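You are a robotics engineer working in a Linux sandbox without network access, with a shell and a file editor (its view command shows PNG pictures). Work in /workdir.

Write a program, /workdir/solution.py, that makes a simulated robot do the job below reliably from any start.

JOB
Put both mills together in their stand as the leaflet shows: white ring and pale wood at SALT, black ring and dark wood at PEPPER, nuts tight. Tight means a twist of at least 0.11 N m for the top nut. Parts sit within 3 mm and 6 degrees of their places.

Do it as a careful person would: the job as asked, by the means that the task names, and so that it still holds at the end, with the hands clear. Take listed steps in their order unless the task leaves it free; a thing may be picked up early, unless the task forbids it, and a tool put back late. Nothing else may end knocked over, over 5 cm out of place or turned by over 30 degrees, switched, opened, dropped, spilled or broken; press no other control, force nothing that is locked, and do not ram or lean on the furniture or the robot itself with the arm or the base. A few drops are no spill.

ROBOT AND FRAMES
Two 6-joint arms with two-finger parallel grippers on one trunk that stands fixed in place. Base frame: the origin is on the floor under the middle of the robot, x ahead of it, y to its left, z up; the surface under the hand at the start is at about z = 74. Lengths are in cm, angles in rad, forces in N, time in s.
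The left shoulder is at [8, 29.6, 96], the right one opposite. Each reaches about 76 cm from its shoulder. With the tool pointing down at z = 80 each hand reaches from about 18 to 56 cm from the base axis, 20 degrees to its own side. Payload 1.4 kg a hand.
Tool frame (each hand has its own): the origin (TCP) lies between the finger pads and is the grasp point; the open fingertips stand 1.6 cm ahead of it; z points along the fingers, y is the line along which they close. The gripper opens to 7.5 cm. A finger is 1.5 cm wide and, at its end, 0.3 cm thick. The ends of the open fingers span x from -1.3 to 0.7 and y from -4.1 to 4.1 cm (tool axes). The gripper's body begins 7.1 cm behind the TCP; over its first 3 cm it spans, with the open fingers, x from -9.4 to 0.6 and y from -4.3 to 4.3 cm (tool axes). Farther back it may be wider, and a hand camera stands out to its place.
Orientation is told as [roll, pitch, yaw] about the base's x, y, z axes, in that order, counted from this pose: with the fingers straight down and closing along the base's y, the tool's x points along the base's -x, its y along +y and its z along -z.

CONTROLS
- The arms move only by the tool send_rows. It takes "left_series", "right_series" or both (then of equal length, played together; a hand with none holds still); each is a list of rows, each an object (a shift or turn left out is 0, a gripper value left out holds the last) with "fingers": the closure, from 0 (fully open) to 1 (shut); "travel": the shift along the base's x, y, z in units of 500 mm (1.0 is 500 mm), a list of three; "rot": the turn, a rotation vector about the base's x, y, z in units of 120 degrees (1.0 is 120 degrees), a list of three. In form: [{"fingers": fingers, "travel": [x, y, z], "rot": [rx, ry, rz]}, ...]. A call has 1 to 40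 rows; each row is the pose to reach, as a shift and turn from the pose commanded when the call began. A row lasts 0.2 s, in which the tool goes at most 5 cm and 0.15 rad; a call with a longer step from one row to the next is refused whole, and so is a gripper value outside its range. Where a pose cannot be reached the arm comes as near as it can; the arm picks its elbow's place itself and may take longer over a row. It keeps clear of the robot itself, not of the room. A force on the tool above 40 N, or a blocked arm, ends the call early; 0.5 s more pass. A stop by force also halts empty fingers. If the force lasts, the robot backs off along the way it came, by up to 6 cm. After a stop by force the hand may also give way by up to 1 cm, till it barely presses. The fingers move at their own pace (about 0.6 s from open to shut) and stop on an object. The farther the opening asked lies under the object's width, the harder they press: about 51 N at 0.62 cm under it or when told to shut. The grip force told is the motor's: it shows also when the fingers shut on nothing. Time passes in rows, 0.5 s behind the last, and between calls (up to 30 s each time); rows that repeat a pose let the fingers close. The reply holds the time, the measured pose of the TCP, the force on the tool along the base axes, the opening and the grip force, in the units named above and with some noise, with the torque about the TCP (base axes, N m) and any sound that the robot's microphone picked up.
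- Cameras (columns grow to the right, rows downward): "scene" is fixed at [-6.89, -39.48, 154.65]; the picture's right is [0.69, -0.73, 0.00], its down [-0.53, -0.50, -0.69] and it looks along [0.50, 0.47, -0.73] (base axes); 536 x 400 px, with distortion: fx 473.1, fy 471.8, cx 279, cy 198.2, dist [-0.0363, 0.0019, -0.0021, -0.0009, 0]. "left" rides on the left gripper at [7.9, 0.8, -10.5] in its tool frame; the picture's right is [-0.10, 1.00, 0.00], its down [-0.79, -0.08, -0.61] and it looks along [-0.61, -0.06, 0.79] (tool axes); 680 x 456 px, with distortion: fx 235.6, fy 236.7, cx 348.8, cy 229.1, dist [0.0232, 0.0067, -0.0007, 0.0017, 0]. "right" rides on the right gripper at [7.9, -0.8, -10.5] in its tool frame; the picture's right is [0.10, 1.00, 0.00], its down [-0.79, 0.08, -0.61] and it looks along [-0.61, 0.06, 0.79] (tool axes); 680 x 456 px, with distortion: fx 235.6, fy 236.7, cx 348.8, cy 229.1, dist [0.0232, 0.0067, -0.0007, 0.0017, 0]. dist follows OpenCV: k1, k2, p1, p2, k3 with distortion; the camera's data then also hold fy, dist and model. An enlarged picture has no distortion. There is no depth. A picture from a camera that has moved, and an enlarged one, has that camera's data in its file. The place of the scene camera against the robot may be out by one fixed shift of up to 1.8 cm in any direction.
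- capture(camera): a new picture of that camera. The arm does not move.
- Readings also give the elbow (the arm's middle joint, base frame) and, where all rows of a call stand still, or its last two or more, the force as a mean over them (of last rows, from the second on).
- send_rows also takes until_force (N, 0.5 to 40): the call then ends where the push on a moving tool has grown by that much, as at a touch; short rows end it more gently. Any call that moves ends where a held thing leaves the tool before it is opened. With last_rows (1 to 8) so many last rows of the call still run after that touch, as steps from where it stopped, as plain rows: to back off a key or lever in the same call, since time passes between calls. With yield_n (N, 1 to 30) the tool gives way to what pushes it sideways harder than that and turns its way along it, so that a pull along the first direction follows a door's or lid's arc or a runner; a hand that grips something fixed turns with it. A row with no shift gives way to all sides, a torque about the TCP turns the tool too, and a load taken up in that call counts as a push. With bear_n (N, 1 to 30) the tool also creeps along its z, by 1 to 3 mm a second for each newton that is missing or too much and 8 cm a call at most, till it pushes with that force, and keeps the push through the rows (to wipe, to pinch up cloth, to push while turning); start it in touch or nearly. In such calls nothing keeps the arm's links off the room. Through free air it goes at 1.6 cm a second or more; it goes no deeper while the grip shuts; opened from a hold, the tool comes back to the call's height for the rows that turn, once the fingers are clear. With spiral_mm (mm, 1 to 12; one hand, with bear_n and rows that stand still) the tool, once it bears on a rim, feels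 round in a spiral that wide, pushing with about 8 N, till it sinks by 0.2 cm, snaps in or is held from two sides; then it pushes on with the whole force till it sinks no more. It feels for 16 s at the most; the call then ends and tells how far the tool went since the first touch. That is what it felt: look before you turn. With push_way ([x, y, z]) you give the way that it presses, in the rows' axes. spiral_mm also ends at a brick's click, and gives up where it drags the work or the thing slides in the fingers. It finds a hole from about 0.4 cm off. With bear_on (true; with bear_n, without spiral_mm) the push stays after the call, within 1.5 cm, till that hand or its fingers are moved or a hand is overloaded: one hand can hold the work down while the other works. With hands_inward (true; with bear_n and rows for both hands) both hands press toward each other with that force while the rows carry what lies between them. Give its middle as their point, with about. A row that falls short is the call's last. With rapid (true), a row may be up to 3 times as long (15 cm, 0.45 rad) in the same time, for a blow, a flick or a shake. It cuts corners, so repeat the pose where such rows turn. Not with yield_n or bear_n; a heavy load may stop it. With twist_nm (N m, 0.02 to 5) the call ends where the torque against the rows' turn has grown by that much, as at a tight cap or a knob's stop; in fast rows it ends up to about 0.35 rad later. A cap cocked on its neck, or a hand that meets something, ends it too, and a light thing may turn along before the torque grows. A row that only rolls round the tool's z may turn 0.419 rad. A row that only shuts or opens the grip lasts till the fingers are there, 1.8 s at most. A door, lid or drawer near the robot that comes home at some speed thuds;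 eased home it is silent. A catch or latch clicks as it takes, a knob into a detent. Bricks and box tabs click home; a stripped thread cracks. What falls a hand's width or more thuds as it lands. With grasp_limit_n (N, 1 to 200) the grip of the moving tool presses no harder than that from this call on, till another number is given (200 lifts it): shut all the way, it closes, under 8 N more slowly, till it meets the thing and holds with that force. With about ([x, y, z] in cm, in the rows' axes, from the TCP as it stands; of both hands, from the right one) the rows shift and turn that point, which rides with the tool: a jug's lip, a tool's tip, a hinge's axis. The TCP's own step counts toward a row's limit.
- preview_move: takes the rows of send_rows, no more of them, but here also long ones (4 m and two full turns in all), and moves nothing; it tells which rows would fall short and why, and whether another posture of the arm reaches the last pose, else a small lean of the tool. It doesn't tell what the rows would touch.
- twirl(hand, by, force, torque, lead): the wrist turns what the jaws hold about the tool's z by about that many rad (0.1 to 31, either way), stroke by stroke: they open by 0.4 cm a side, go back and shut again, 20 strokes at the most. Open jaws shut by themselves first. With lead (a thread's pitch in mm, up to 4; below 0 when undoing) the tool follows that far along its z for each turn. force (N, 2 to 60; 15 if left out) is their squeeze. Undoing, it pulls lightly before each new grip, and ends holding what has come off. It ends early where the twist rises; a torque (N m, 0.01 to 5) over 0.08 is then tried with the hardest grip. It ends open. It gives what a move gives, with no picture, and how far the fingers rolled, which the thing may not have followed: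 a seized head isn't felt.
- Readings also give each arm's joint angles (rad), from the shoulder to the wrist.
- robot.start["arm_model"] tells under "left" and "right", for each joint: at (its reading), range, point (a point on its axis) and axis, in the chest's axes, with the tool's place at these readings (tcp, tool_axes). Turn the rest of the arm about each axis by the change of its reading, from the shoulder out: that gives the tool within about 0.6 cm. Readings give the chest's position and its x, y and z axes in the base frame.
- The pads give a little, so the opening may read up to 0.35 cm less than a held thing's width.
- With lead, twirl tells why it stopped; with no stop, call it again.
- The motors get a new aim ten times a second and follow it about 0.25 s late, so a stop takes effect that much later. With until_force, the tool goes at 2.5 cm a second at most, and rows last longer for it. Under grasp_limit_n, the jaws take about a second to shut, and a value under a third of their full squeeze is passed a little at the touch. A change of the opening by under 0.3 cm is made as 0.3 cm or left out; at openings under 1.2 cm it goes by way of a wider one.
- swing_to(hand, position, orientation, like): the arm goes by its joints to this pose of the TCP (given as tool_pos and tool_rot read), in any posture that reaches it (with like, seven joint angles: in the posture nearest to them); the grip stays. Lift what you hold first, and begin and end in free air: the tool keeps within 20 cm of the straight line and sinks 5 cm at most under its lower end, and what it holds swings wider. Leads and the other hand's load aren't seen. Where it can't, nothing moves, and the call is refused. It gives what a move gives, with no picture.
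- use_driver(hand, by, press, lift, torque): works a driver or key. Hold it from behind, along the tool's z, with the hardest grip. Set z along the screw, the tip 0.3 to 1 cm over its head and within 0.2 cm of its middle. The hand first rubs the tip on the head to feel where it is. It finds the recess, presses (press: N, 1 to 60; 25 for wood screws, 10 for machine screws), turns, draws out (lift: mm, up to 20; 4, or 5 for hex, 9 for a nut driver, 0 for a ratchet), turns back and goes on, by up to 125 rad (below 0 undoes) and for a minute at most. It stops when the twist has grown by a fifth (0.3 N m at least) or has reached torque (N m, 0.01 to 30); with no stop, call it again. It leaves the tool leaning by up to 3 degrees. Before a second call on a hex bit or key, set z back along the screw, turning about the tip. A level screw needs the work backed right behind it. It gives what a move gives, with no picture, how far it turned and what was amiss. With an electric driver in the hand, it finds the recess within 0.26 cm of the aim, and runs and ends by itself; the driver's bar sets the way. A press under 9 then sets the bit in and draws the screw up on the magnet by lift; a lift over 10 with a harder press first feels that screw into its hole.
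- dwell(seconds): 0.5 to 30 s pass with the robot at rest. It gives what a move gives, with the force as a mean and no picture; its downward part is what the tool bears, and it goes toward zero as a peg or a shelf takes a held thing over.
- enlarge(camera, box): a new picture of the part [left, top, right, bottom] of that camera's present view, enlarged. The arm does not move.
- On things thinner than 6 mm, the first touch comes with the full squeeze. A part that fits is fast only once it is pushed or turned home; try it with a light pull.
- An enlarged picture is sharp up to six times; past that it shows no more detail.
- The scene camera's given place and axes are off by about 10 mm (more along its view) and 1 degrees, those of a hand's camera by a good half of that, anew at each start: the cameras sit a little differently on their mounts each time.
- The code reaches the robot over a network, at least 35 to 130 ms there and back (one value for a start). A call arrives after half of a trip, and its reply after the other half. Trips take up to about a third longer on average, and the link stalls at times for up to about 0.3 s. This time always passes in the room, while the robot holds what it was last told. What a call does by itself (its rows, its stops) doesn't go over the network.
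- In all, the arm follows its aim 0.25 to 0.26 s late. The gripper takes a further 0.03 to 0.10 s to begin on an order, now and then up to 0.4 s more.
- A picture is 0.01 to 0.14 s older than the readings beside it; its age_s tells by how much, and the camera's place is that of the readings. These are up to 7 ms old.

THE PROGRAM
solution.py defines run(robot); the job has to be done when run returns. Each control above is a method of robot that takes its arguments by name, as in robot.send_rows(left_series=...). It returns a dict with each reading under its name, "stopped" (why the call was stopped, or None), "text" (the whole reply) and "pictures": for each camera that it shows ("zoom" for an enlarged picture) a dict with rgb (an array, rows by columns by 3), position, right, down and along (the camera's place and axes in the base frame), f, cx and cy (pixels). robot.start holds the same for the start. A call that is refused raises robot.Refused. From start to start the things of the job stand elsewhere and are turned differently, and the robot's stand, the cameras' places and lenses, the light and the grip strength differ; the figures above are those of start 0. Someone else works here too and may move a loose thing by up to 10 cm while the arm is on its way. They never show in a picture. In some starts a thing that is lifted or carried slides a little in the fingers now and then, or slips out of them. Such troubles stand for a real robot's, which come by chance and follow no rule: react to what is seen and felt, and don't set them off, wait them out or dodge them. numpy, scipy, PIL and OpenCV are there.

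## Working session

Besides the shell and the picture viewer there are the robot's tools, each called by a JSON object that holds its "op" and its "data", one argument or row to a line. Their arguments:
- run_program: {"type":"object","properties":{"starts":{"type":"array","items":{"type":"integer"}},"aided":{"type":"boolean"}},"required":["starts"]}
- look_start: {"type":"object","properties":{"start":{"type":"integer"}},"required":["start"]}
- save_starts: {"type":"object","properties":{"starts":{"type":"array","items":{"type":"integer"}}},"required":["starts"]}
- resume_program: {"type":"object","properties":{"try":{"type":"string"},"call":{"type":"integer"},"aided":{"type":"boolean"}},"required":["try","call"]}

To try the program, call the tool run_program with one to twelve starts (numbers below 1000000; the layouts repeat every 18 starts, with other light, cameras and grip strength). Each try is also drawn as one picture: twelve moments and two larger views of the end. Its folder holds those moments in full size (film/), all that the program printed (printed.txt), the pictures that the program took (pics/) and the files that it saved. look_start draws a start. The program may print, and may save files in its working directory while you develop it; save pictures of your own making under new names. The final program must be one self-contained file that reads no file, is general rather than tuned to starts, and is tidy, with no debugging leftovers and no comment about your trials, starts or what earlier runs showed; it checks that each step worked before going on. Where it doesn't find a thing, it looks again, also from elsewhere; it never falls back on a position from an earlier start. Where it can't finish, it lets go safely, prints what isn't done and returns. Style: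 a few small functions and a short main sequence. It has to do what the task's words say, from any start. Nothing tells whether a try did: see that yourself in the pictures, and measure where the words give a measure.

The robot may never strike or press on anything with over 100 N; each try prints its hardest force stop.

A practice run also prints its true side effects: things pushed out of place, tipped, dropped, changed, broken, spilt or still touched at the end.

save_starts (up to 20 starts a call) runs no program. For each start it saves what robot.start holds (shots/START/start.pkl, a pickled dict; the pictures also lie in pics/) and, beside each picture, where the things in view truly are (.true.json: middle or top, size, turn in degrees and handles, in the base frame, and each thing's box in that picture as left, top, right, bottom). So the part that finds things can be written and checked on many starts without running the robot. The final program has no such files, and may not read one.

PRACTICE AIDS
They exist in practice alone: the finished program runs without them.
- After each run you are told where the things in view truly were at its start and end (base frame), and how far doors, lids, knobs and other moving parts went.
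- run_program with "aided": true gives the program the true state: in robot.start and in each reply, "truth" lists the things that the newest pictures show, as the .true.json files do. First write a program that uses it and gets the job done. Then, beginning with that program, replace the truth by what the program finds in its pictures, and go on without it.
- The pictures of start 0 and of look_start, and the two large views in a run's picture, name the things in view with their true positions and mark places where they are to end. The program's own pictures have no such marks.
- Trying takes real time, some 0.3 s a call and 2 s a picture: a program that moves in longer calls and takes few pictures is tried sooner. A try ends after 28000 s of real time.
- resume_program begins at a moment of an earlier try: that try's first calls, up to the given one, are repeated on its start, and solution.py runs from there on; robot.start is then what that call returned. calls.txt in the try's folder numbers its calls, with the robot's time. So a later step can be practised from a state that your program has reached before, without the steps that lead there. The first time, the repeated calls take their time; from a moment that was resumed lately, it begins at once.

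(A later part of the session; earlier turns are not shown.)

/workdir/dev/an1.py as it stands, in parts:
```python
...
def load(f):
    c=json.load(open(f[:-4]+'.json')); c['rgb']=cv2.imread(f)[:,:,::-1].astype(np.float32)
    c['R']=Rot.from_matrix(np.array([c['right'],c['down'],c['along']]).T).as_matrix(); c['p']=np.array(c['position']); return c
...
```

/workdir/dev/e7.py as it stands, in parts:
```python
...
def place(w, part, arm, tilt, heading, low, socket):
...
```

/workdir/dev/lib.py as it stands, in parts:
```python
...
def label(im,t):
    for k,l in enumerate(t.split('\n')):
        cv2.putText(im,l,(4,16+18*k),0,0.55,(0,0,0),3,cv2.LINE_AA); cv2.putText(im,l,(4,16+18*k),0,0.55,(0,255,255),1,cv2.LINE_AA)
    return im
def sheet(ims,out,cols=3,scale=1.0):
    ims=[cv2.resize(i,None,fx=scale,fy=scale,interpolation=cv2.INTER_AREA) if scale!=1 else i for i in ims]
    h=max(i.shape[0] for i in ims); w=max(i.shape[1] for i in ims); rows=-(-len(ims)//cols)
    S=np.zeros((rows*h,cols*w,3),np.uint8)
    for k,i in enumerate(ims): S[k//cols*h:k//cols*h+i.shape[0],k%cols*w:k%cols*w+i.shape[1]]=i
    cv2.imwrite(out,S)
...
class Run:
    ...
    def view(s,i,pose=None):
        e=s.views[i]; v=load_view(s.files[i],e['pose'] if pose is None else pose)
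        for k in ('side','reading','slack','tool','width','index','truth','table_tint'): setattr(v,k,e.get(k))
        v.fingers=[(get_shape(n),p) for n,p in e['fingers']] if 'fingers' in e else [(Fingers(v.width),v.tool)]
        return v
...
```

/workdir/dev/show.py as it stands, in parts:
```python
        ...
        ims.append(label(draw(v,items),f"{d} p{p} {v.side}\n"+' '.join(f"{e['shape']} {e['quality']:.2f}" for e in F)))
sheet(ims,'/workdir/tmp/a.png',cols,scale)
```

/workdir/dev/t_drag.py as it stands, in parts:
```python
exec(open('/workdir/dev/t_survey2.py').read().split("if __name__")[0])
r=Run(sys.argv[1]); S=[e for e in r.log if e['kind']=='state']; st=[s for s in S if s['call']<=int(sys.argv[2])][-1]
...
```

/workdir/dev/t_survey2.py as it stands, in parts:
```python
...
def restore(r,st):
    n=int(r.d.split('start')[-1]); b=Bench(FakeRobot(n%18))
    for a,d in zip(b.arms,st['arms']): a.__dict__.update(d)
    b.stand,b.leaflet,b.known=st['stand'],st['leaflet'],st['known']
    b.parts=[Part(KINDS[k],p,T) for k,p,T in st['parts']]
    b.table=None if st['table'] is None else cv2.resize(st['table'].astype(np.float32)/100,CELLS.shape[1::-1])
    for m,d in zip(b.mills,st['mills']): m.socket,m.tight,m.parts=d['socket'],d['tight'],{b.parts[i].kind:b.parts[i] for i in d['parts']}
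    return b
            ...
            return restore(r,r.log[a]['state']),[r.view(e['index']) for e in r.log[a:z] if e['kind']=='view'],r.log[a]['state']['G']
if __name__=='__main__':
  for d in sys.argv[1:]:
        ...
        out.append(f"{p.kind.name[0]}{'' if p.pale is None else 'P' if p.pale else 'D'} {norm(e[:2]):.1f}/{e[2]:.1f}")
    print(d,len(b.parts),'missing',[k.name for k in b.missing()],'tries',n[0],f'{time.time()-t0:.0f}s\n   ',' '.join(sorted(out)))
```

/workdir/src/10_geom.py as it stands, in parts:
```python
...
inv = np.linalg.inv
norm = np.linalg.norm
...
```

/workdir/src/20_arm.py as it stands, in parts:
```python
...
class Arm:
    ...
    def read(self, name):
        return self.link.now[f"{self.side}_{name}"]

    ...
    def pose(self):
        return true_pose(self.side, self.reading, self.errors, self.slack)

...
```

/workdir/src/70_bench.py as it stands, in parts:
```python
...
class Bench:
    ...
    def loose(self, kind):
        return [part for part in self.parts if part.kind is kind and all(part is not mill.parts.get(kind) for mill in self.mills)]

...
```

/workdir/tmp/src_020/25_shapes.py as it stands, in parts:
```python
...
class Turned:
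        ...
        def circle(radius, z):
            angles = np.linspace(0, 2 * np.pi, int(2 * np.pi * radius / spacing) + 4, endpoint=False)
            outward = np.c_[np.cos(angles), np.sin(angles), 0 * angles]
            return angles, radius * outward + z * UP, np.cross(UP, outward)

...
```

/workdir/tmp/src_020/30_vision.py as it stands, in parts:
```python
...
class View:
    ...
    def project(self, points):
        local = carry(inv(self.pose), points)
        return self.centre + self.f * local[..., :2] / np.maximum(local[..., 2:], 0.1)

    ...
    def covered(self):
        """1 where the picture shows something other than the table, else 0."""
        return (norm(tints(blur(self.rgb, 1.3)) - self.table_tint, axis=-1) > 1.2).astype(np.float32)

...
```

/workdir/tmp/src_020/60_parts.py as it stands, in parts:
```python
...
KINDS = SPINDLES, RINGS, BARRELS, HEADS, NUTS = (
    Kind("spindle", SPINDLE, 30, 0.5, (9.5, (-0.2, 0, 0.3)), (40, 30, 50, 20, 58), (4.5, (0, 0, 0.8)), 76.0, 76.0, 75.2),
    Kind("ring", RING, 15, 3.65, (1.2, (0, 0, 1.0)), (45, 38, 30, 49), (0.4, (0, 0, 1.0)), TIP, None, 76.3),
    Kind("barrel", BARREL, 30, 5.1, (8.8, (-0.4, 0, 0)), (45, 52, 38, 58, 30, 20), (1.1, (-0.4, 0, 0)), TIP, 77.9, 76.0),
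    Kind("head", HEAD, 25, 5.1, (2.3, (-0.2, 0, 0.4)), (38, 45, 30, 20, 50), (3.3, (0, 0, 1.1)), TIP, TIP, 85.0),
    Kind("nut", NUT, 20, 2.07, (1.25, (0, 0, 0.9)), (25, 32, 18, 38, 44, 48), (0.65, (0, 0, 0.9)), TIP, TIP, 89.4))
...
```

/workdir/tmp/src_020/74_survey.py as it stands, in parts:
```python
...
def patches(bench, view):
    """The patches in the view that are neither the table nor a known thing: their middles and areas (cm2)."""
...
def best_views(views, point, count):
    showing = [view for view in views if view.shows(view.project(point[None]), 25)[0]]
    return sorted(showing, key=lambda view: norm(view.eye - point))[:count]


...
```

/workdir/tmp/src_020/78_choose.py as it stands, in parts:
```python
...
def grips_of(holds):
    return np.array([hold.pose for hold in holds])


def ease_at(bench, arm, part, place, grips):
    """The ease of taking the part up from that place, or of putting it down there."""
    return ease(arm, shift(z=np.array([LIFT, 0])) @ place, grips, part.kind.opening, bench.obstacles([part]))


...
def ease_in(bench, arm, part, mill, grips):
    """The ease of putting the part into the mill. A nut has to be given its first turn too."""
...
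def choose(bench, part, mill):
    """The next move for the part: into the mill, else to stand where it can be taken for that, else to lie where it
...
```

```bash
cd /workdir; for s in 36 37 38 41 43 44 46 50 51; do echo "== $s"; grep -E "DROP|TROUBLE|SURVEY|STOCK|TEXT" runs/021_start$s/log.txt | sed -e 's/ @ .*//' | python3 -c "
import sys,re,ast
n=0;first=None
for l in sys.stdin:
    l=l.rstrip()
    if 'SURVEY' in l:
        P=ast.literal_eval(l[l.index('SURVEY')+7:l.index(' missing')]); new=[p for p in P if first is None or not any(p[0]==q[0] and abs(p[1]-q[1])+abs(p[2]-q[2])<2 for q in first)]
        if first is None: first=P; continue
        print(l[:19],'SURVEY new',new,l[l.index('missing'):l.index(' leaflet')]); n+=1
        if n>2: break
    elif 'within reach' not in l: print(l[:150])
"; done
```

```text
== 36
[ 107 p 58  166.3] TEXT DROP spindle from [63.79 22.34 80.98]
[ 110 p 58  174.1] TROUBLE dropped on purpose
[ 157 p 84  236.2] STOCK salt 1 -> 0
[ 157 p 84  236.2]  SURVEY new [('nu', 62.4, 23.3)] missing ['spindle']
[ 242 p121  360.1] STOCK salt 1 -> 1
[ 242 p121  360.1]  SURVEY new [('sp', 53.3, 11.3), ('sp', 62.7, 22.7, 'tilt', 93)] missing []
[ 287 p147  444.2] STOCK salt 1 -> 1
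[ 287 p147  444.2]  SURVEY new [('sp', 53.3, 11.3), ('sp', 62.9, 22.5, 'tilt', 93)] missing []
== 37
[ 140 p 69  211.5] TEXT DROP spindle from [58.18 17.44 81.77]
[ 143 p 69  220.4] TROUBLE dropped on purpose
[ 188 p 95  280.8] STOCK salt 1 -> 1
[ 194 p 97  305.5] STOCK pepper 1 -> 0
[ 194 p 97  305.5]  SURVEY new [('sp', 44.7, 6.3), ('sp', 53.0, 26.3, 'tilt', 94)] missing []
[ 239 p123  392.8] STOCK salt 1 -> 1
[ 245 p125  417.6] STOCK pepper 1 -> 0
[ 245 p125  417.6]  SURVEY new [('sp', 44.7, 6.3), ('sp', 52.8, 26.3, 'tilt', 95)] missing []
[ 290 p151  502.4] STOCK salt 1 -> 1
[ 296 p153  527.0] STOCK pepper 1 -> 0
[ 296 p153  527.0]  SURVEY new [('sp', 44.7, 6.3), ('sp', 53.4, 26.5, 'tilt', 94)] missing []
== 38
[ 193 p 79  298.0] TEXT DROP ring from [37.87  0.81 89.19]
[ 194 p 79  299.2] TEXT heard: thud
[ 196 p 79  306.7] TROUBLE dropped on purpose
[ 241 p105  370.5] STOCK salt 2 -> 1
[ 247 p107  393.1] STOCK pepper 1 -> 1
[ 247 p107  393.1]  SURVEY new [('sp', 34.0, 7.8), ('sp', 45.3, 5.2), ('riP', 36.3, -6.3)] missing []
[ 295 p134  484.3] STOCK salt 2 -> 1
[ 301 p136  506.6] STOCK pepper 1 -> 1
[ 301 p136  506.6]  SURVEY new [('sp', 34.0, 7.8), ('sp', 45.3, 5.2), ('riP', 36.2, -6.3)] missing []
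[ 349 p163  596.6] STOCK salt 2 -> 1
[ 355 p165  619.0] STOCK pepper 1 -> 1
[ 355 p165  619.0]  SURVEY new [('sp', 34.0, 7.8), ('sp', 45.3, 5.2), ('riP', 36.2, -6.3)] missing []
== 41
[ 107 p 58  172.3] TEXT DROP spindle from [ 47.12 -11.76  93.66]
[ 108 p 58  173.7] TEXT heard: thud
[ 110 p 58  181.1] TROUBLE dropped on purpose
[ 154 p 84  241.5] STOCK salt 1 -> 0
[ 154 p 84  241.5]  SURVEY new [] missing ['spindle']
[ 234 p121  357.7] STOCK salt 1 -> 1
[ 234 p121  357.7]  SURVEY new [('sp', 51.5, 4.5)] missing ['spindle']
[ 279 p147  435.6] STOCK salt 1 -> 1
[ 279 p147  435.6]  SURVEY new [('sp', 51.5, 4.5)] missing ['spindle']
== 43
[ 157 p 76  228.6] TEXT DROP spindle from [ 30.22 -21.5   83.07]
[ 160 p 76  237.3] TROUBLE dropped on purpose
[ 205 p102  300.2] STOCK salt 1 -> 1
[ 211 p104  326.8] STOCK pepper 1 -> 0
[ 211 p104  326.8]  SURVEY new [('sp', 56.0, 12.6), ('sp', 29.6, -19.1, 'tilt', 96)] missing []
[ 381 p148  581.2] TROUBLE the right arm was stopped (stopped in row 5 (right hand): the held thing left the tool; the commanded pose is now the measu
[ 433 p174  651.4] STOCK salt 3 -> 3
[ 439 p176  678.7] STOCK pepper 3 -> 2
[ 439 p176  678.7]  SURVEY new [('sp', 56.0, 12.6), ('riP', 56.0, 12.6), ('baP', 56.0, 12.6), ('sp', 55.4, 1.1), ('riD', 55.4, 1.1), ('baD', 59.9, 22.2, 'tilt', 90)] missing []
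[ 484 p202  760.9] STOCK salt 3 -> 3
[ 490 p204  788.1] STOCK pepper 3 -> 2
[ 490 p204  788.1]  SURVEY new [('sp', 56.0, 12.6), ('riP', 56.0, 12.6), ('baP', 56.0, 12.6), ('sp', 55.4, 1.1), ('riD', 55.4, 1.1), ('baD', 60.0, 22.2, 'tilt', 90), ('nu', 67.0, 26.8, 'tilt', 92)] missing []
== 44
[ 214 p 89  323.6] TEXT DROP ring from [40.96 12.71 88.32]
[ 215 p 89  325.0] TEXT heard: thud
[ 217 p 89  332.2] TROUBLE dropped on purpose
[ 262 p115  393.2] STOCK salt 2 -> 2
[ 267 p117  409.9] STOCK pepper 2 -> 1
[ 267 p117  409.9]  SURVEY new [('sp', 50.0, 5.9), ('riP', 50.0, 5.9), ('sp', 58.8, -1.7), ('riD', 38.0, 15.6)] missing []
[ 279 p121  434.1] TROUBLE the left arm was stopped (stopped in row 4 (left hand): the held thing left the tool; the commanded pose is now the measure
[ 324 p147  497.5] STOCK salt 2 -> 2
[ 329 p149  514.1] STOCK pepper 2 -> 1
[ 329 p149  514.1]  SURVEY new [('sp', 50.0, 5.9), ('riP', 50.0, 5.9), ('sp', 58.8, -1.7), ('riD', 38.3, 16.2)] missing []
[ 333 p150  534.2] TROUBLE the ring is not where it was
[ 380 p176  599.6] STOCK salt 2 -> 2
[ 385 p178  616.3] STOCK pepper 2 -> 1
[ 385 p178  616.3]  SURVEY new [('sp', 50.0, 5.9), ('riP', 50.0, 5.9), ('sp', 58.8, -1.7), ('riD', 38.3, 16.1)] missing []
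== 46
[ 192 p 82  297.0] TROUBLE the ring is not where it was
[ 237 p108  366.7] STOCK salt 2 -> 2
[ 243 p110  395.7] STOCK pepper 1 -> 1
[ 243 p110  395.7]  SURVEY new [('sp', 51.1, 26.7), ('riP', 51.1, 26.7), ('sp', 53.0, 15.3), ('riD', 26.3, 36.1)] missing []
[ 327 p131  526.8] TEXT DROP barrel from [52.69 15.02 97.25]
[ 328 p131  528.0] TEXT heard: thud
[ 330 p131  535.3] TROUBLE dropped on purpose
[ 374 p157  599.8] STOCK salt 3 -> 3
[ 380 p159  628.5] STOCK pepper 3 -> 0
[ 380 p159  628.5]  SURVEY new [('sp', 51.1, 26.7), ('riP', 51.1, 26.7), ('baP', 51.1, 26.7), ('baD', 47.4, 15.2, 'tilt', 104), ('riD', 72.0, 3.0, 'tilt', 96)] missing ['spindle']
[ 425 p185  710.1] STOCK salt 3 -> 3
[ 431 p187  738.0] STOCK pepper 3 -> 0
[ 431 p187  738.0]  SURVEY new [('sp', 51.1, 26.7), ('riP', 51.1, 26.7), ('baP', 51.1, 26.7), ('baD', 47.4, 15.3, 'tilt', 104), ('riD', 73.2, 3.9, 'tilt', 95)] missing ['spindle']
== 50
[ 394 p136  592.6] TEXT DROP head from [55.92 -3.62 96.23]
[ 395 p136  593.8] TEXT heard: thud, thud
[ 397 p136  601.2] TROUBLE dropped on purpose
[ 441 p162  665.9] STOCK salt 4 -> 4
[ 446 p164  681.4] STOCK pepper 4 -> 3
[ 446 p164  681.4]  SURVEY new [('sp', 59.9, 9.8), ('riP', 59.9, 9.8), ('baP', 59.9, 9.8), ('heP', 59.9, 9.8), ('sp', 59.3, -1.7), ('riD', 59.3, -1.7), ('baD', 59.3, -1.7), ('nu', 68.3, -10.6)] missing ['head']
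[ 491 p190  754.1] STOCK salt 4 -> 4
[ 496 p192  769.9] STOCK pepper 4 -> 3
[ 496 p192  769.9]  SURVEY new [('sp', 59.9, 9.8), ('riP', 59.9, 9.8), ('baP', 59.9, 9.8), ('heP', 59.9, 9.8), ('sp', 59.3, -1.7), ('riD', 59.3, -1.7), ('baD', 59.3, -1.7), ('nu', 68.3, -10.5)] missing ['head']
[ 541 p218  846.0] STOCK salt 4 -> 4
[ 546 p220  861.9] STOCK pepper 4 -> 3
[ 546 p220  861.9]  SURVEY new [('sp', 59.9, 9.8), ('riP', 59.9, 9.8), ('baP', 59.9, 9.8), ('heP', 59.9, 9.8), ('sp', 59.3, -1.7), ('riD', 59.3, -1.7), ('baD', 59.3, -1.7), ('nu', 68.3, -10.4)] missing ['head']
== 51
[ 109 p 58  170.7] TEXT DROP spindle from [52.28  4.29 81.38]
[ 112 p 58  179.2] TROUBLE dropped on purpose
[ 157 p 84  243.3] STOCK salt 1 -> 0
[ 157 p 84  243.3]  SURVEY new [] missing ['spindle']
[ 239 p121  359.4] STOCK salt 1 -> 1
[ 239 p121  359.4]  SURVEY new [('sp', 55.9, 2.5)] missing ['spindle']
[ 284 p147  429.9] STOCK salt 1 -> 1
[ 284 p147  429.9]  SURVEY new [('sp', 55.9, 2.5)] missing ['spindle']
```

```bash
cd /workdir && for f in $(grep -l "left the tool" runs/0{17,18,20,21}_*/log.txt); do echo "== $f"; grep -B4 -m1 "STOPPED.*left the tool" $f | cut -c1-175; python3 - $f <<'EOF'
import sys,pickle,numpy as np
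L=pickle.load(open(sys.argv[1].replace('log.txt','log.pkl'),'rb')); C=[e for e in L if e['kind']=='call']
k=[i for i,e in enumerate(C) if 'left the tool' in (e['now']['stopped'] or '')][0]; s=C[k]['side'][0][:-7]
for e in C[k-3:k+1]:
    if 'clock' in e['now']: print('   ',e['n'],e['now']['clock'],e['now'][s+'_tool_pos'],e['now'][s+'_width'],e['opts'])
print('   ',[l for l in C[k]['now']['text'].split('\n') if 'heard' in l])
EOF
done
```

```text
== runs/018_start16/log.txt
[ 237 p 95  340.4]     m [94] BARREL q[0.96] d[0.09 0.09 0.09]
[ 237 p 95  340.4]     m [94] BARREL q[0.96] d[0.15 0.13 0.08]
[ 237 p 95  340.4]   grip    barrel foot [61.15 11.58 76.03] ax [0.6 0.4] | err [ 0.14 -0.09  0.23] z 75.7 tilt 1 yaw 163.0 | w 4.79 F [ 0  0 -3]
[ 237 p 95  340.4] PUT barrel salt [58.79 -4.09 76.  ]
[ 238 p 95  342.6] STOPPED send_rows stopped in row 4 (right hand): the held thing left the tool; the commanded pose is now the measured one
    235 339.0 [61.38, 13.03, 83.53] 4.79 {'grasp_limit_n': 30}
    236 340.4 [61.12, 12.71, 85.52] 4.79 {}
    238 342.6 [61.44, 12.83, 91.69] 1.86 {}
    []
== runs/021_start43/log.txt
[ 376 p147  574.3]   locate True barrel foot [68.46 -3.52 73.97] ax [0.1 0.1] | err [-0.    0.1  -0.03] z 74.0 tilt 0 yaw -44.0
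[ 380 p148  579.2]     b [147] BARREL round 0 q [0.93] d [0.06 0.03 0.01] turn 1 all [0.93, 0.93]
[ 380 p148  579.2]   grip    barrel foot [68.2  -3.64 76.03] ax [0.1 0.4] | err [0.05 0.2  0.13] z 75.8 tilt 0 yaw -44.0 | w 4.84 F [ 6  3 -4]
[ 380 p148  579.2] PUT barrel pepper [55.35  1.07 76.  ]
[ 381 p148  581.2] STOPPED send_rows stopped in row 5 (right hand): the held thing left the tool; the commanded pose is now the measured one
    378 577.8 [68.41, -3.55, 82.0] 4.84 {'grasp_limit_n': 30}
    379 579.2 [68.17, -3.75, 84.06] 4.84 {}
    381 581.2 [68.14, -3.51, 91.23] 2.85 {}
    []
== runs/021_start44/log.txt
[ 274 p120  425.6]   locate True ring foot [38.04 15.55 74.01] ax [0.4 0.1] | err [0.02 0.01 0.01] z 74.0 tilt 0 yaw -18.0
[ 278 p121  431.2]     b [120] RING round 0 q [0.95] d [-0.08  0.02 -0.01] turn 0 all [0.95, 0.95]
[ 278 p121  431.2]   grip    ring foot [37.99 15.61 76.31] ax [ 0.4 -0. ] | err [-0.03  0.07  0.01] z 76.3 tilt 0 yaw -17.0 | w 3.71 F [-2  0 -1]
[ 278 p121  431.2] PUT ring pepper [58.81 -1.69 76.  ]
[ 279 p121  434.1] STOPPED send_rows stopped in row 4 (left hand): the held thing left the tool; the commanded pose is now the measured one
    276 429.8 [37.8, 16.52, 75.53] 3.71 {'grasp_limit_n': 15}
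    277 431.2 [37.88, 16.62, 77.84] 3.71 {}
    279 434.1 [38.15, 16.73, 79.63] 0.58 {}
    []
== runs/021_start53/log.txt
[ 172 p 80  261.4]   locate True ring foot [ 31.98 -20.37  74.08] ax [-0. -0.] | err [-0.16  0.07  0.08] z 74.0 tilt 0 yaw -117.0
[ 176 p 81  266.7]     b [80] RING round 0 q [0.89] d [-0.02  0.04 -0.11] turn 0 all [0.89, 0.89]
[ 176 p 81  266.7]   grip    ring foot [ 31.94 -20.36  76.62] ax [-0.2  0. ] | err [-0.2  -0.02  0.12] z 76.5 tilt 0 yaw -117.0 | w 3.66 F [ 1 -1 -2]
[ 176 p 81  266.7] PUT ring salt [43.11 -7.48 76.  ]
[ 177 p 81  268.9] STOPPED send_rows stopped in row 5 (left hand): the held thing left the tool; the commanded pose is now the measured one
    174 265.3 [31.84, -20.71, 77.39] 3.66 {'grasp_limit_n': 15}
    175 266.7 [31.98, -20.64, 80.03] 3.66 {}
    177 268.9 [33.34, -22.89, 90.4] 1.92 {}
    []
```

```bash
cd /workdir && cat > dev/t_choose.py <<'EOF'
exec(open('/workdir/dev/t_survey2.py').read().split("if __name__")[0])
def state_at(d,call):
    r=Run(d); S=[e for e in r.log if e['kind']=='state' and e['state']['known']]; return r,restore(r,[s for s in S if s['call']>=call][0]['state'])
def tag(kind,h): return f"{'m' if h.cost<0.85+0.003*np.degrees(np.arccos(-h.pose[2,2])) else 's'}{np.degrees(np.arccos(-h.pose[2,2])):.0f}{'' if inv(h.pose)[2,0]<0 else 'f'}"
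def brief(kind,T): return [{tag(kind,h):(int((t>0).sum()),round(float(t.max()),1)) for h,t in zip(kind.holds,A) if t.max()>0} for A in T]
if __name__=='__main__':
  for a in sys.argv[1:]:
    d,call,kind,m=a.split(':'); r,b=state_at(d.replace('/','_start'),int(call)); kind=[k for k in KINDS if k.name==kind][0]; mill=b.mills[int(m)]
    for part in b.loose(kind):
        if part.pale not in (None,mill.pale): continue
        t0=time.time(); mv=choose(b,part,mill)
        print(a,'foot',part.foot,'axis',part.pose[:3,2],'->',mv and (mv.arm.side,tag(kind,mv.hold),round(mv.score,1),None if mv.place is None else mv.place[:3,2:].T),f'{time.time()-t0:.0f}s')
        print('  here',brief(kind,[ease_at(b,arm,part,part.pose,grips_of(kind.holds)) for arm in b.arms]))
        print('  into',brief(kind,[ease_in(b,arm,part,mill,grips_of(kind.mill_holds)) for arm in b.arms]))
        P=b.parts; b.parts=[part]; print('  alone',brief(kind,[ease_at(b,arm,part,part.pose,grips_of(kind.holds)) for arm in b.arms])); b.parts=P
EOF
python3 dev/t_choose.py 021/36:242:spindle:1 021/37:194:spindle:1 021/38:247:ring:0 021/43:439:barrel:1
```

```text
021/36:242:spindle:1 foot [62.7  22.67 75.69] axis [-0.86  0.51 -0.07] -> None 10s
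  here [{}, {}]
  into [{'m40': (23, 4.7), 'm30': (24, 4.7), 'm50': (22, 4.7), 'm20': (25, 4.7), 'm58': (21, 4.7)}, {'m58': (1, 4.1)}]
  alone [{}, {}]
021/37:194:spindle:1 foot [53.02 26.33 75.79] axis [-0.96 -0.25 -0.08] -> None 10s
  here [{}, {}]
  into [{'m40': (13, 4.7), 'm30': (9, 4.7), 'm50': (15, 4.7), 'm58': (11, 4.7)}, {'m40': (6, 4.4), 'm50': (9, 4.7), 'm58': (8, 4.7)}]
  alone [{'s45f': (3, 4.7), 's52f': (3, 4.7), 's60f': (3, 4.7), 's68f': (3, 4.7), 's76f': (3, 4.7), 's90f': (5, 4.7)}, {}]
021/38:247:ring:0 foot [36.27 -6.35 74.03] axis [-0.  0.  1.] -> ('right', 'm45', np.float64(5.6), None) 0s
  here [{'m45': (6, 3.7), 'm38': (15, 4.3), 'm30': (21, 4.7), 'm49': (4, 3.3), 'm52': (3, 3.1)}, {'m45': (12, 4.7), 'm38': (17, 4.7), 'm30': (27, 4.7), 'm49': (10, 4.7), 'm52': (10, 4.7)}]
  into [{'m45': (14, 4.7), 'm38': (20, 4.7), 'm30': (27, 4.7), 'm49': (13, 4.7)}, {'m45': (13, 4.7), 'm38': (17, 4.7), 'm30': (22, 4.7), 'm49': (13, 4.7)}]
  alone [{'m45': (6, 3.7), 'm38': (23, 4.3), 'm30': (27, 4.7), 'm49': (4, 3.3), 'm52': (3, 3.1)}, {'m45': (18, 4.7), 'm38': (22, 4.7), 'm30': (27, 4.7), 'm49': (15, 4.7), 'm52': (15, 4.7)}]
021/43:439:barrel:1 foot [59.89 22.17 76.65] axis [ 1.    0.06 -0.01] -> None 12s
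  here [{}, {}]
  into [{'m45': (9, 4.7), 'm52': (12, 4.7), 'm58': (11, 4.7)}, {'m45': (5, 4.3), 'm52': (10, 4.7), 'm58': (13, 4.7)}]
  alone [{'m135': (3, 3.6)}, {}]
```

```bash
cd /workdir && awk '/SURVEY/{n++} n==2' runs/021_start38/log.txt | head -12 | cut -c1-260; awk '/SURVEY/{n++} n==3' runs/021_start44/log.txt | head -8 | cut -c1-200;  awk '/SURVEY/{n++} n==2' runs/021_start43/log.txt | head -32 | grep -v " b \[" | cut -c1-200
```

```text
[ 247 p107  393.1] SURVEY [('sp', 34.0, 7.8), ('sp', 45.3, 5.2), ('riD', 31.5, 19.0), ('nu', 55.5, -29.8), ('heD', 58.5, 29.7), ('riP', 36.3, -6.3), ('heP', 35.9, -19.6), ('baD', 61.6, 9.4), ('nu', 71.1, 37.5), ('baP', 40.4, 51.1)] missing [] leaflet True
[ 247 p107  393.1] PICK ring right [36.27 -6.35 74.03] angle 45.0 score 5.6 to None
[ 250 p108  403.4]     b [107] RING round 2 q [0.85] d [-0.02 -0.11  0.07] turn 180 all [0.54, 0.55, 0.85]
[ 250 p108  403.4]   locate False ring foot [36.25 -6.46 75.7 ] ax [0.1 0.1]
[ 251 p108  406.1]   replan
[ 251 p108  406.1] TROUBLE no ring for the salt mill is within reach @ ['add_part']
[ 289 p132  464.5]     m [123, 108, 109, 120] STAND q[0.98 0.75 0.83 0.98] d[ 0.07 -0.04 -0.  ]
[ 291 p132  473.1]    watch True left [32.87 17.62 92.18]
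[ 294 p133  484.3]    watch True right [35.18 -0.14 91.84]
[ 295 p134  484.3]     m [132, 133] RING q[0.35 0.5 ] d[0. 0. 0.]
[ 295 p134  484.3]   sits False ring foot [33.96  7.77 76.3 ] ax [0. 0.]
[ 295 p134  484.3]   stuck False ring foot [33.95  7.73 89.54] ax [0.1 6.9]
[ 329 p149  514.1] SURVEY [('sp', 50.0, 5.9), ('riP', 50.0, 5.9), ('sp', 58.8, -1.7), ('baD', 54.4, -32.4), ('baP', 54.4, 25.4), ('heP', 34.2, 12.9), ('riD', 38.3, 16.2), ('nu', 59.2, -19.4), ('heD', 
[ 329 p149  514.1] PICK ring right [38.28 16.15 73.99] angle 45.0 score 3.7 to None
[ 333 p150  534.2]     b [149] RING round 0 q [0.] d [0. 0. 0.] turn 0 all [0.0, 0.0, 0.0]
[ 333 p150  534.2] TROUBLE the ring is not where it was @ ['add_part', 'pick_up', 'locate']
[ 374 p174  580.5]     m [152, 153, 164, 165] STAND q[0.99 0.99 0.99 0.99] d[ 0.01  0.   -0.  ]
[ 376 p174  587.8]    watch True left [40.9  10.44 92.08]
[ 379 p175  599.6]    watch True right [39.94  5.6  92.05]
[ 380 p176  599.6]     m [174, 175] RING q[0.88 0.87] d[-0.1  -0.17  0.08]
[ 211 p104  326.8] SURVEY [('sp', 56.0, 12.6), ('heP', 51.4, -31.4), ('riD', 52.3, 24.8), ('riP', 31.8, -10.8), ('nu', 59.1, -17.2), ('nu', 68.0, 24.8), ('baP', 67.5, 17.6), ('baD', 68.5, -3.5), ('heD
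[ 211 p104  326.8] PICK spindle left [ 29.64 -19.06  75.84] angle 52.0 score 3.1 to [22.  0. 74.]
[ 221 p108  366.4]   locate True spindle foot [ 29.41 -19.33  75.76] ax [-18.7  53.8] | err [-0.04 -0.48 -0.16] z 71.8 tilt 96 yaw 25.0 myyaw -70.8
[ 225 p109  371.3]   grip    spindle foot [ 29.27 -19.11  78.07] ax [-19.2  53.7] | err [-0.04 -0.48 -0.01] z 74.2 tilt 95 yaw 24.0 myyaw -71.0 | w 0.51 F [ 2 -3 -3]
[ 229 p109  384.1]    lower 3 above 0.17 off [ 0.21 -0.3 ]
[ 232 p109  387.6]   set down
[ 232 p109  387.6] PICK spindle left [22.  0. 74.] angle 50.0 score 5.1 to None
[ 241 p113  399.9]   locate True spindle foot [22.51 -0.28 73.97] ax [0.1 0. ] | err [-0.05 -0.07 -0.03] z 74.0 tilt 0 yaw 68.0 myyaw -159.3
[ 245 p114  404.6]   grip    spindle foot [22.35 -0.3  76.3 ] ax [0.6 0.9] | err [-0.04 -0.17  0.  ] z 76.3 tilt 0 yaw 68.0 myyaw -159.6 | w 0.51 F [ 0  0 -2]
[ 245 p114  404.6] PUT spindle pepper [55.35  1.07 76.  ]
[ 246 p115  404.6]    square [(-22, 0.8), (-25, 0.7), (-25, 0.7), (-25, 0.68), (-19, 0.61)]
[ 246 p115  404.6]   square  spindle foot [22.35 -0.3  76.3 ] ax [0.6 0.9] | err [-0.04 -0.27 -0.1 ] z 76.4 tilt 0 yaw 68.0 myyaw -112.3 | w 0.51 F [ 0  0 -2]
[ 248 p115  417.5]    watch True right [ 46.96 -20.36  92.1 ]
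[ 249 p116  417.5]   grip    spindle foot [55.13  1.42 77.49] ax [-0.4 -0.9] | err [ 0.02  0.02 -0.01] z 77.4 tilt 1 yaw -179.0 myyaw -1.8 | w 0.51 F [-3  2  0]
[ 254 p118  420.1]     m [116, 117] SPINDLE q[0.73 0.91] d[-0.04  0.03 -0.01] STAND q[0.98 0.96] d[-0.04 -0.04 -0.02]
[ 254 p118  420.1]    gate [55.31  1.03 75.98] from socket [-0.04 -0.04]
[ 260 p118  425.6]   in      spindle foot [55.24  1.1  75.4 ] ax [ 0.2 -0.3] | err [-0.1  -0.03  0.  ] z 75.3 tilt 0 yaw 178.0 myyaw -3.0 | w 0.51 F [ 3 -1  0]
[ 261 p118  426.6]    lower 1 above 0.01 off [ 0.17 -0.02]
[ 266 p120  430.1]     m [118, 119] SPINDLE q[0.8  0.75] d[ 0.03 -0.05  0.05]
[ 266 p120  430.1]   sits True spindle foot [55.31  1.03 75.2 ] ax [0. 0.] | err [-0.15  0.04  0.  ] z 75.2 tilt 0 yaw 177.0 myyaw -3.1
[ 266 p120  430.1]   put_in True
```

```bash
cd /workdir && cat > dev/t_lost.py <<'EOF'
exec(open('/workdir/dev/t_survey2.py').read().split("if __name__")[0])
def survey_at(d,call):
    """bench (after the survey) and the survey's views of the survey that ends at or after this call"""
    r=Run(d); ks=[k for k,e in enumerate(r.log) if e['kind']=='state']
    for a,z in zip(ks,ks[1:]):
        if r.log[z]['call']>=call and r.log[z]['state']['known'] and not r.log[a]['state']['known']:
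            return r,restore(r,r.log[z]['state']),[r.view(e['index']) for e in r.log[a:z] if e['kind']=='view'][:24],r.log[z]['state']['G']
if __name__=='__main__':
  ims=[]
  for a in sys.argv[1:]:
    d,call,xy=a.split(':'); r,b,V,G=survey_at(d.replace('/','_start'),int(call)); p=np.r_[[float(x) for x in xy.split(',')],75.5]
    b.parts=[q for q in b.parts if norm((q.middle-p)[:2])>3 and q.stands]
    for v in best_views(V,p,3):
        u=v.project(p[None])[0].astype(int); im=v.rgb.astype(np.uint8)[:,:,::-1].copy()
        cs,_=cv2.findContours(v.covered().astype(np.uint8),cv2.RETR_LIST,cv2.CHAIN_APPROX_NONE); im2=cv2.resize(im,None,fx=2,fy=2,interpolation=cv2.INTER_CUBIC)
        cv2.drawContours(im2,[c*2 for c in cs],-1,(255,255,0),1)
        for m,ar in patches(b,v): cv2.circle(im2,tuple((m*2).astype(int)),4,(0,0,255),-1)
        im2=np.pad(im2,((300,300),(300,300),(0,0))); ims.append(label(im2[2*u[1]+150:2*u[1]+450,2*u[0]+70:2*u[0]+530].copy(),f'{d} p{v.index}'))
  sheet(ims,'/workdir/tmp/a.png',3)
EOF
python3 - <<'EOF'
import pickle
for s in (41,):
    L=pickle.load(open(f'/workdir/runs/021_start{s}/log.pkl','rb'))
    print({(tuple(t['centre']),t['tilt']) for e in L if e['kind']=='view' and 60<e['index']<250 for t in e['truth'] or [] if 'spindle' in t['name'] and t['tilt']>20})
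EOF
grep SURVEY runs/021_start41/log.txt | grep -o "('sp'[^)]*tilt[^)]*)"
```

```text
{((35.9, -15.4, 77.3), 95), ((36.4, -15.1, 75.1), 96)}
('sp', 43.2, -12.9, 'tilt', 96)
```

```bash
cd /workdir && python3 dev/t_lost.py 021/41:154:40,-14 021/51:157:45,4.6 021/36:157:59,25 021/43:484:66,24
```

```text
(no output)
```

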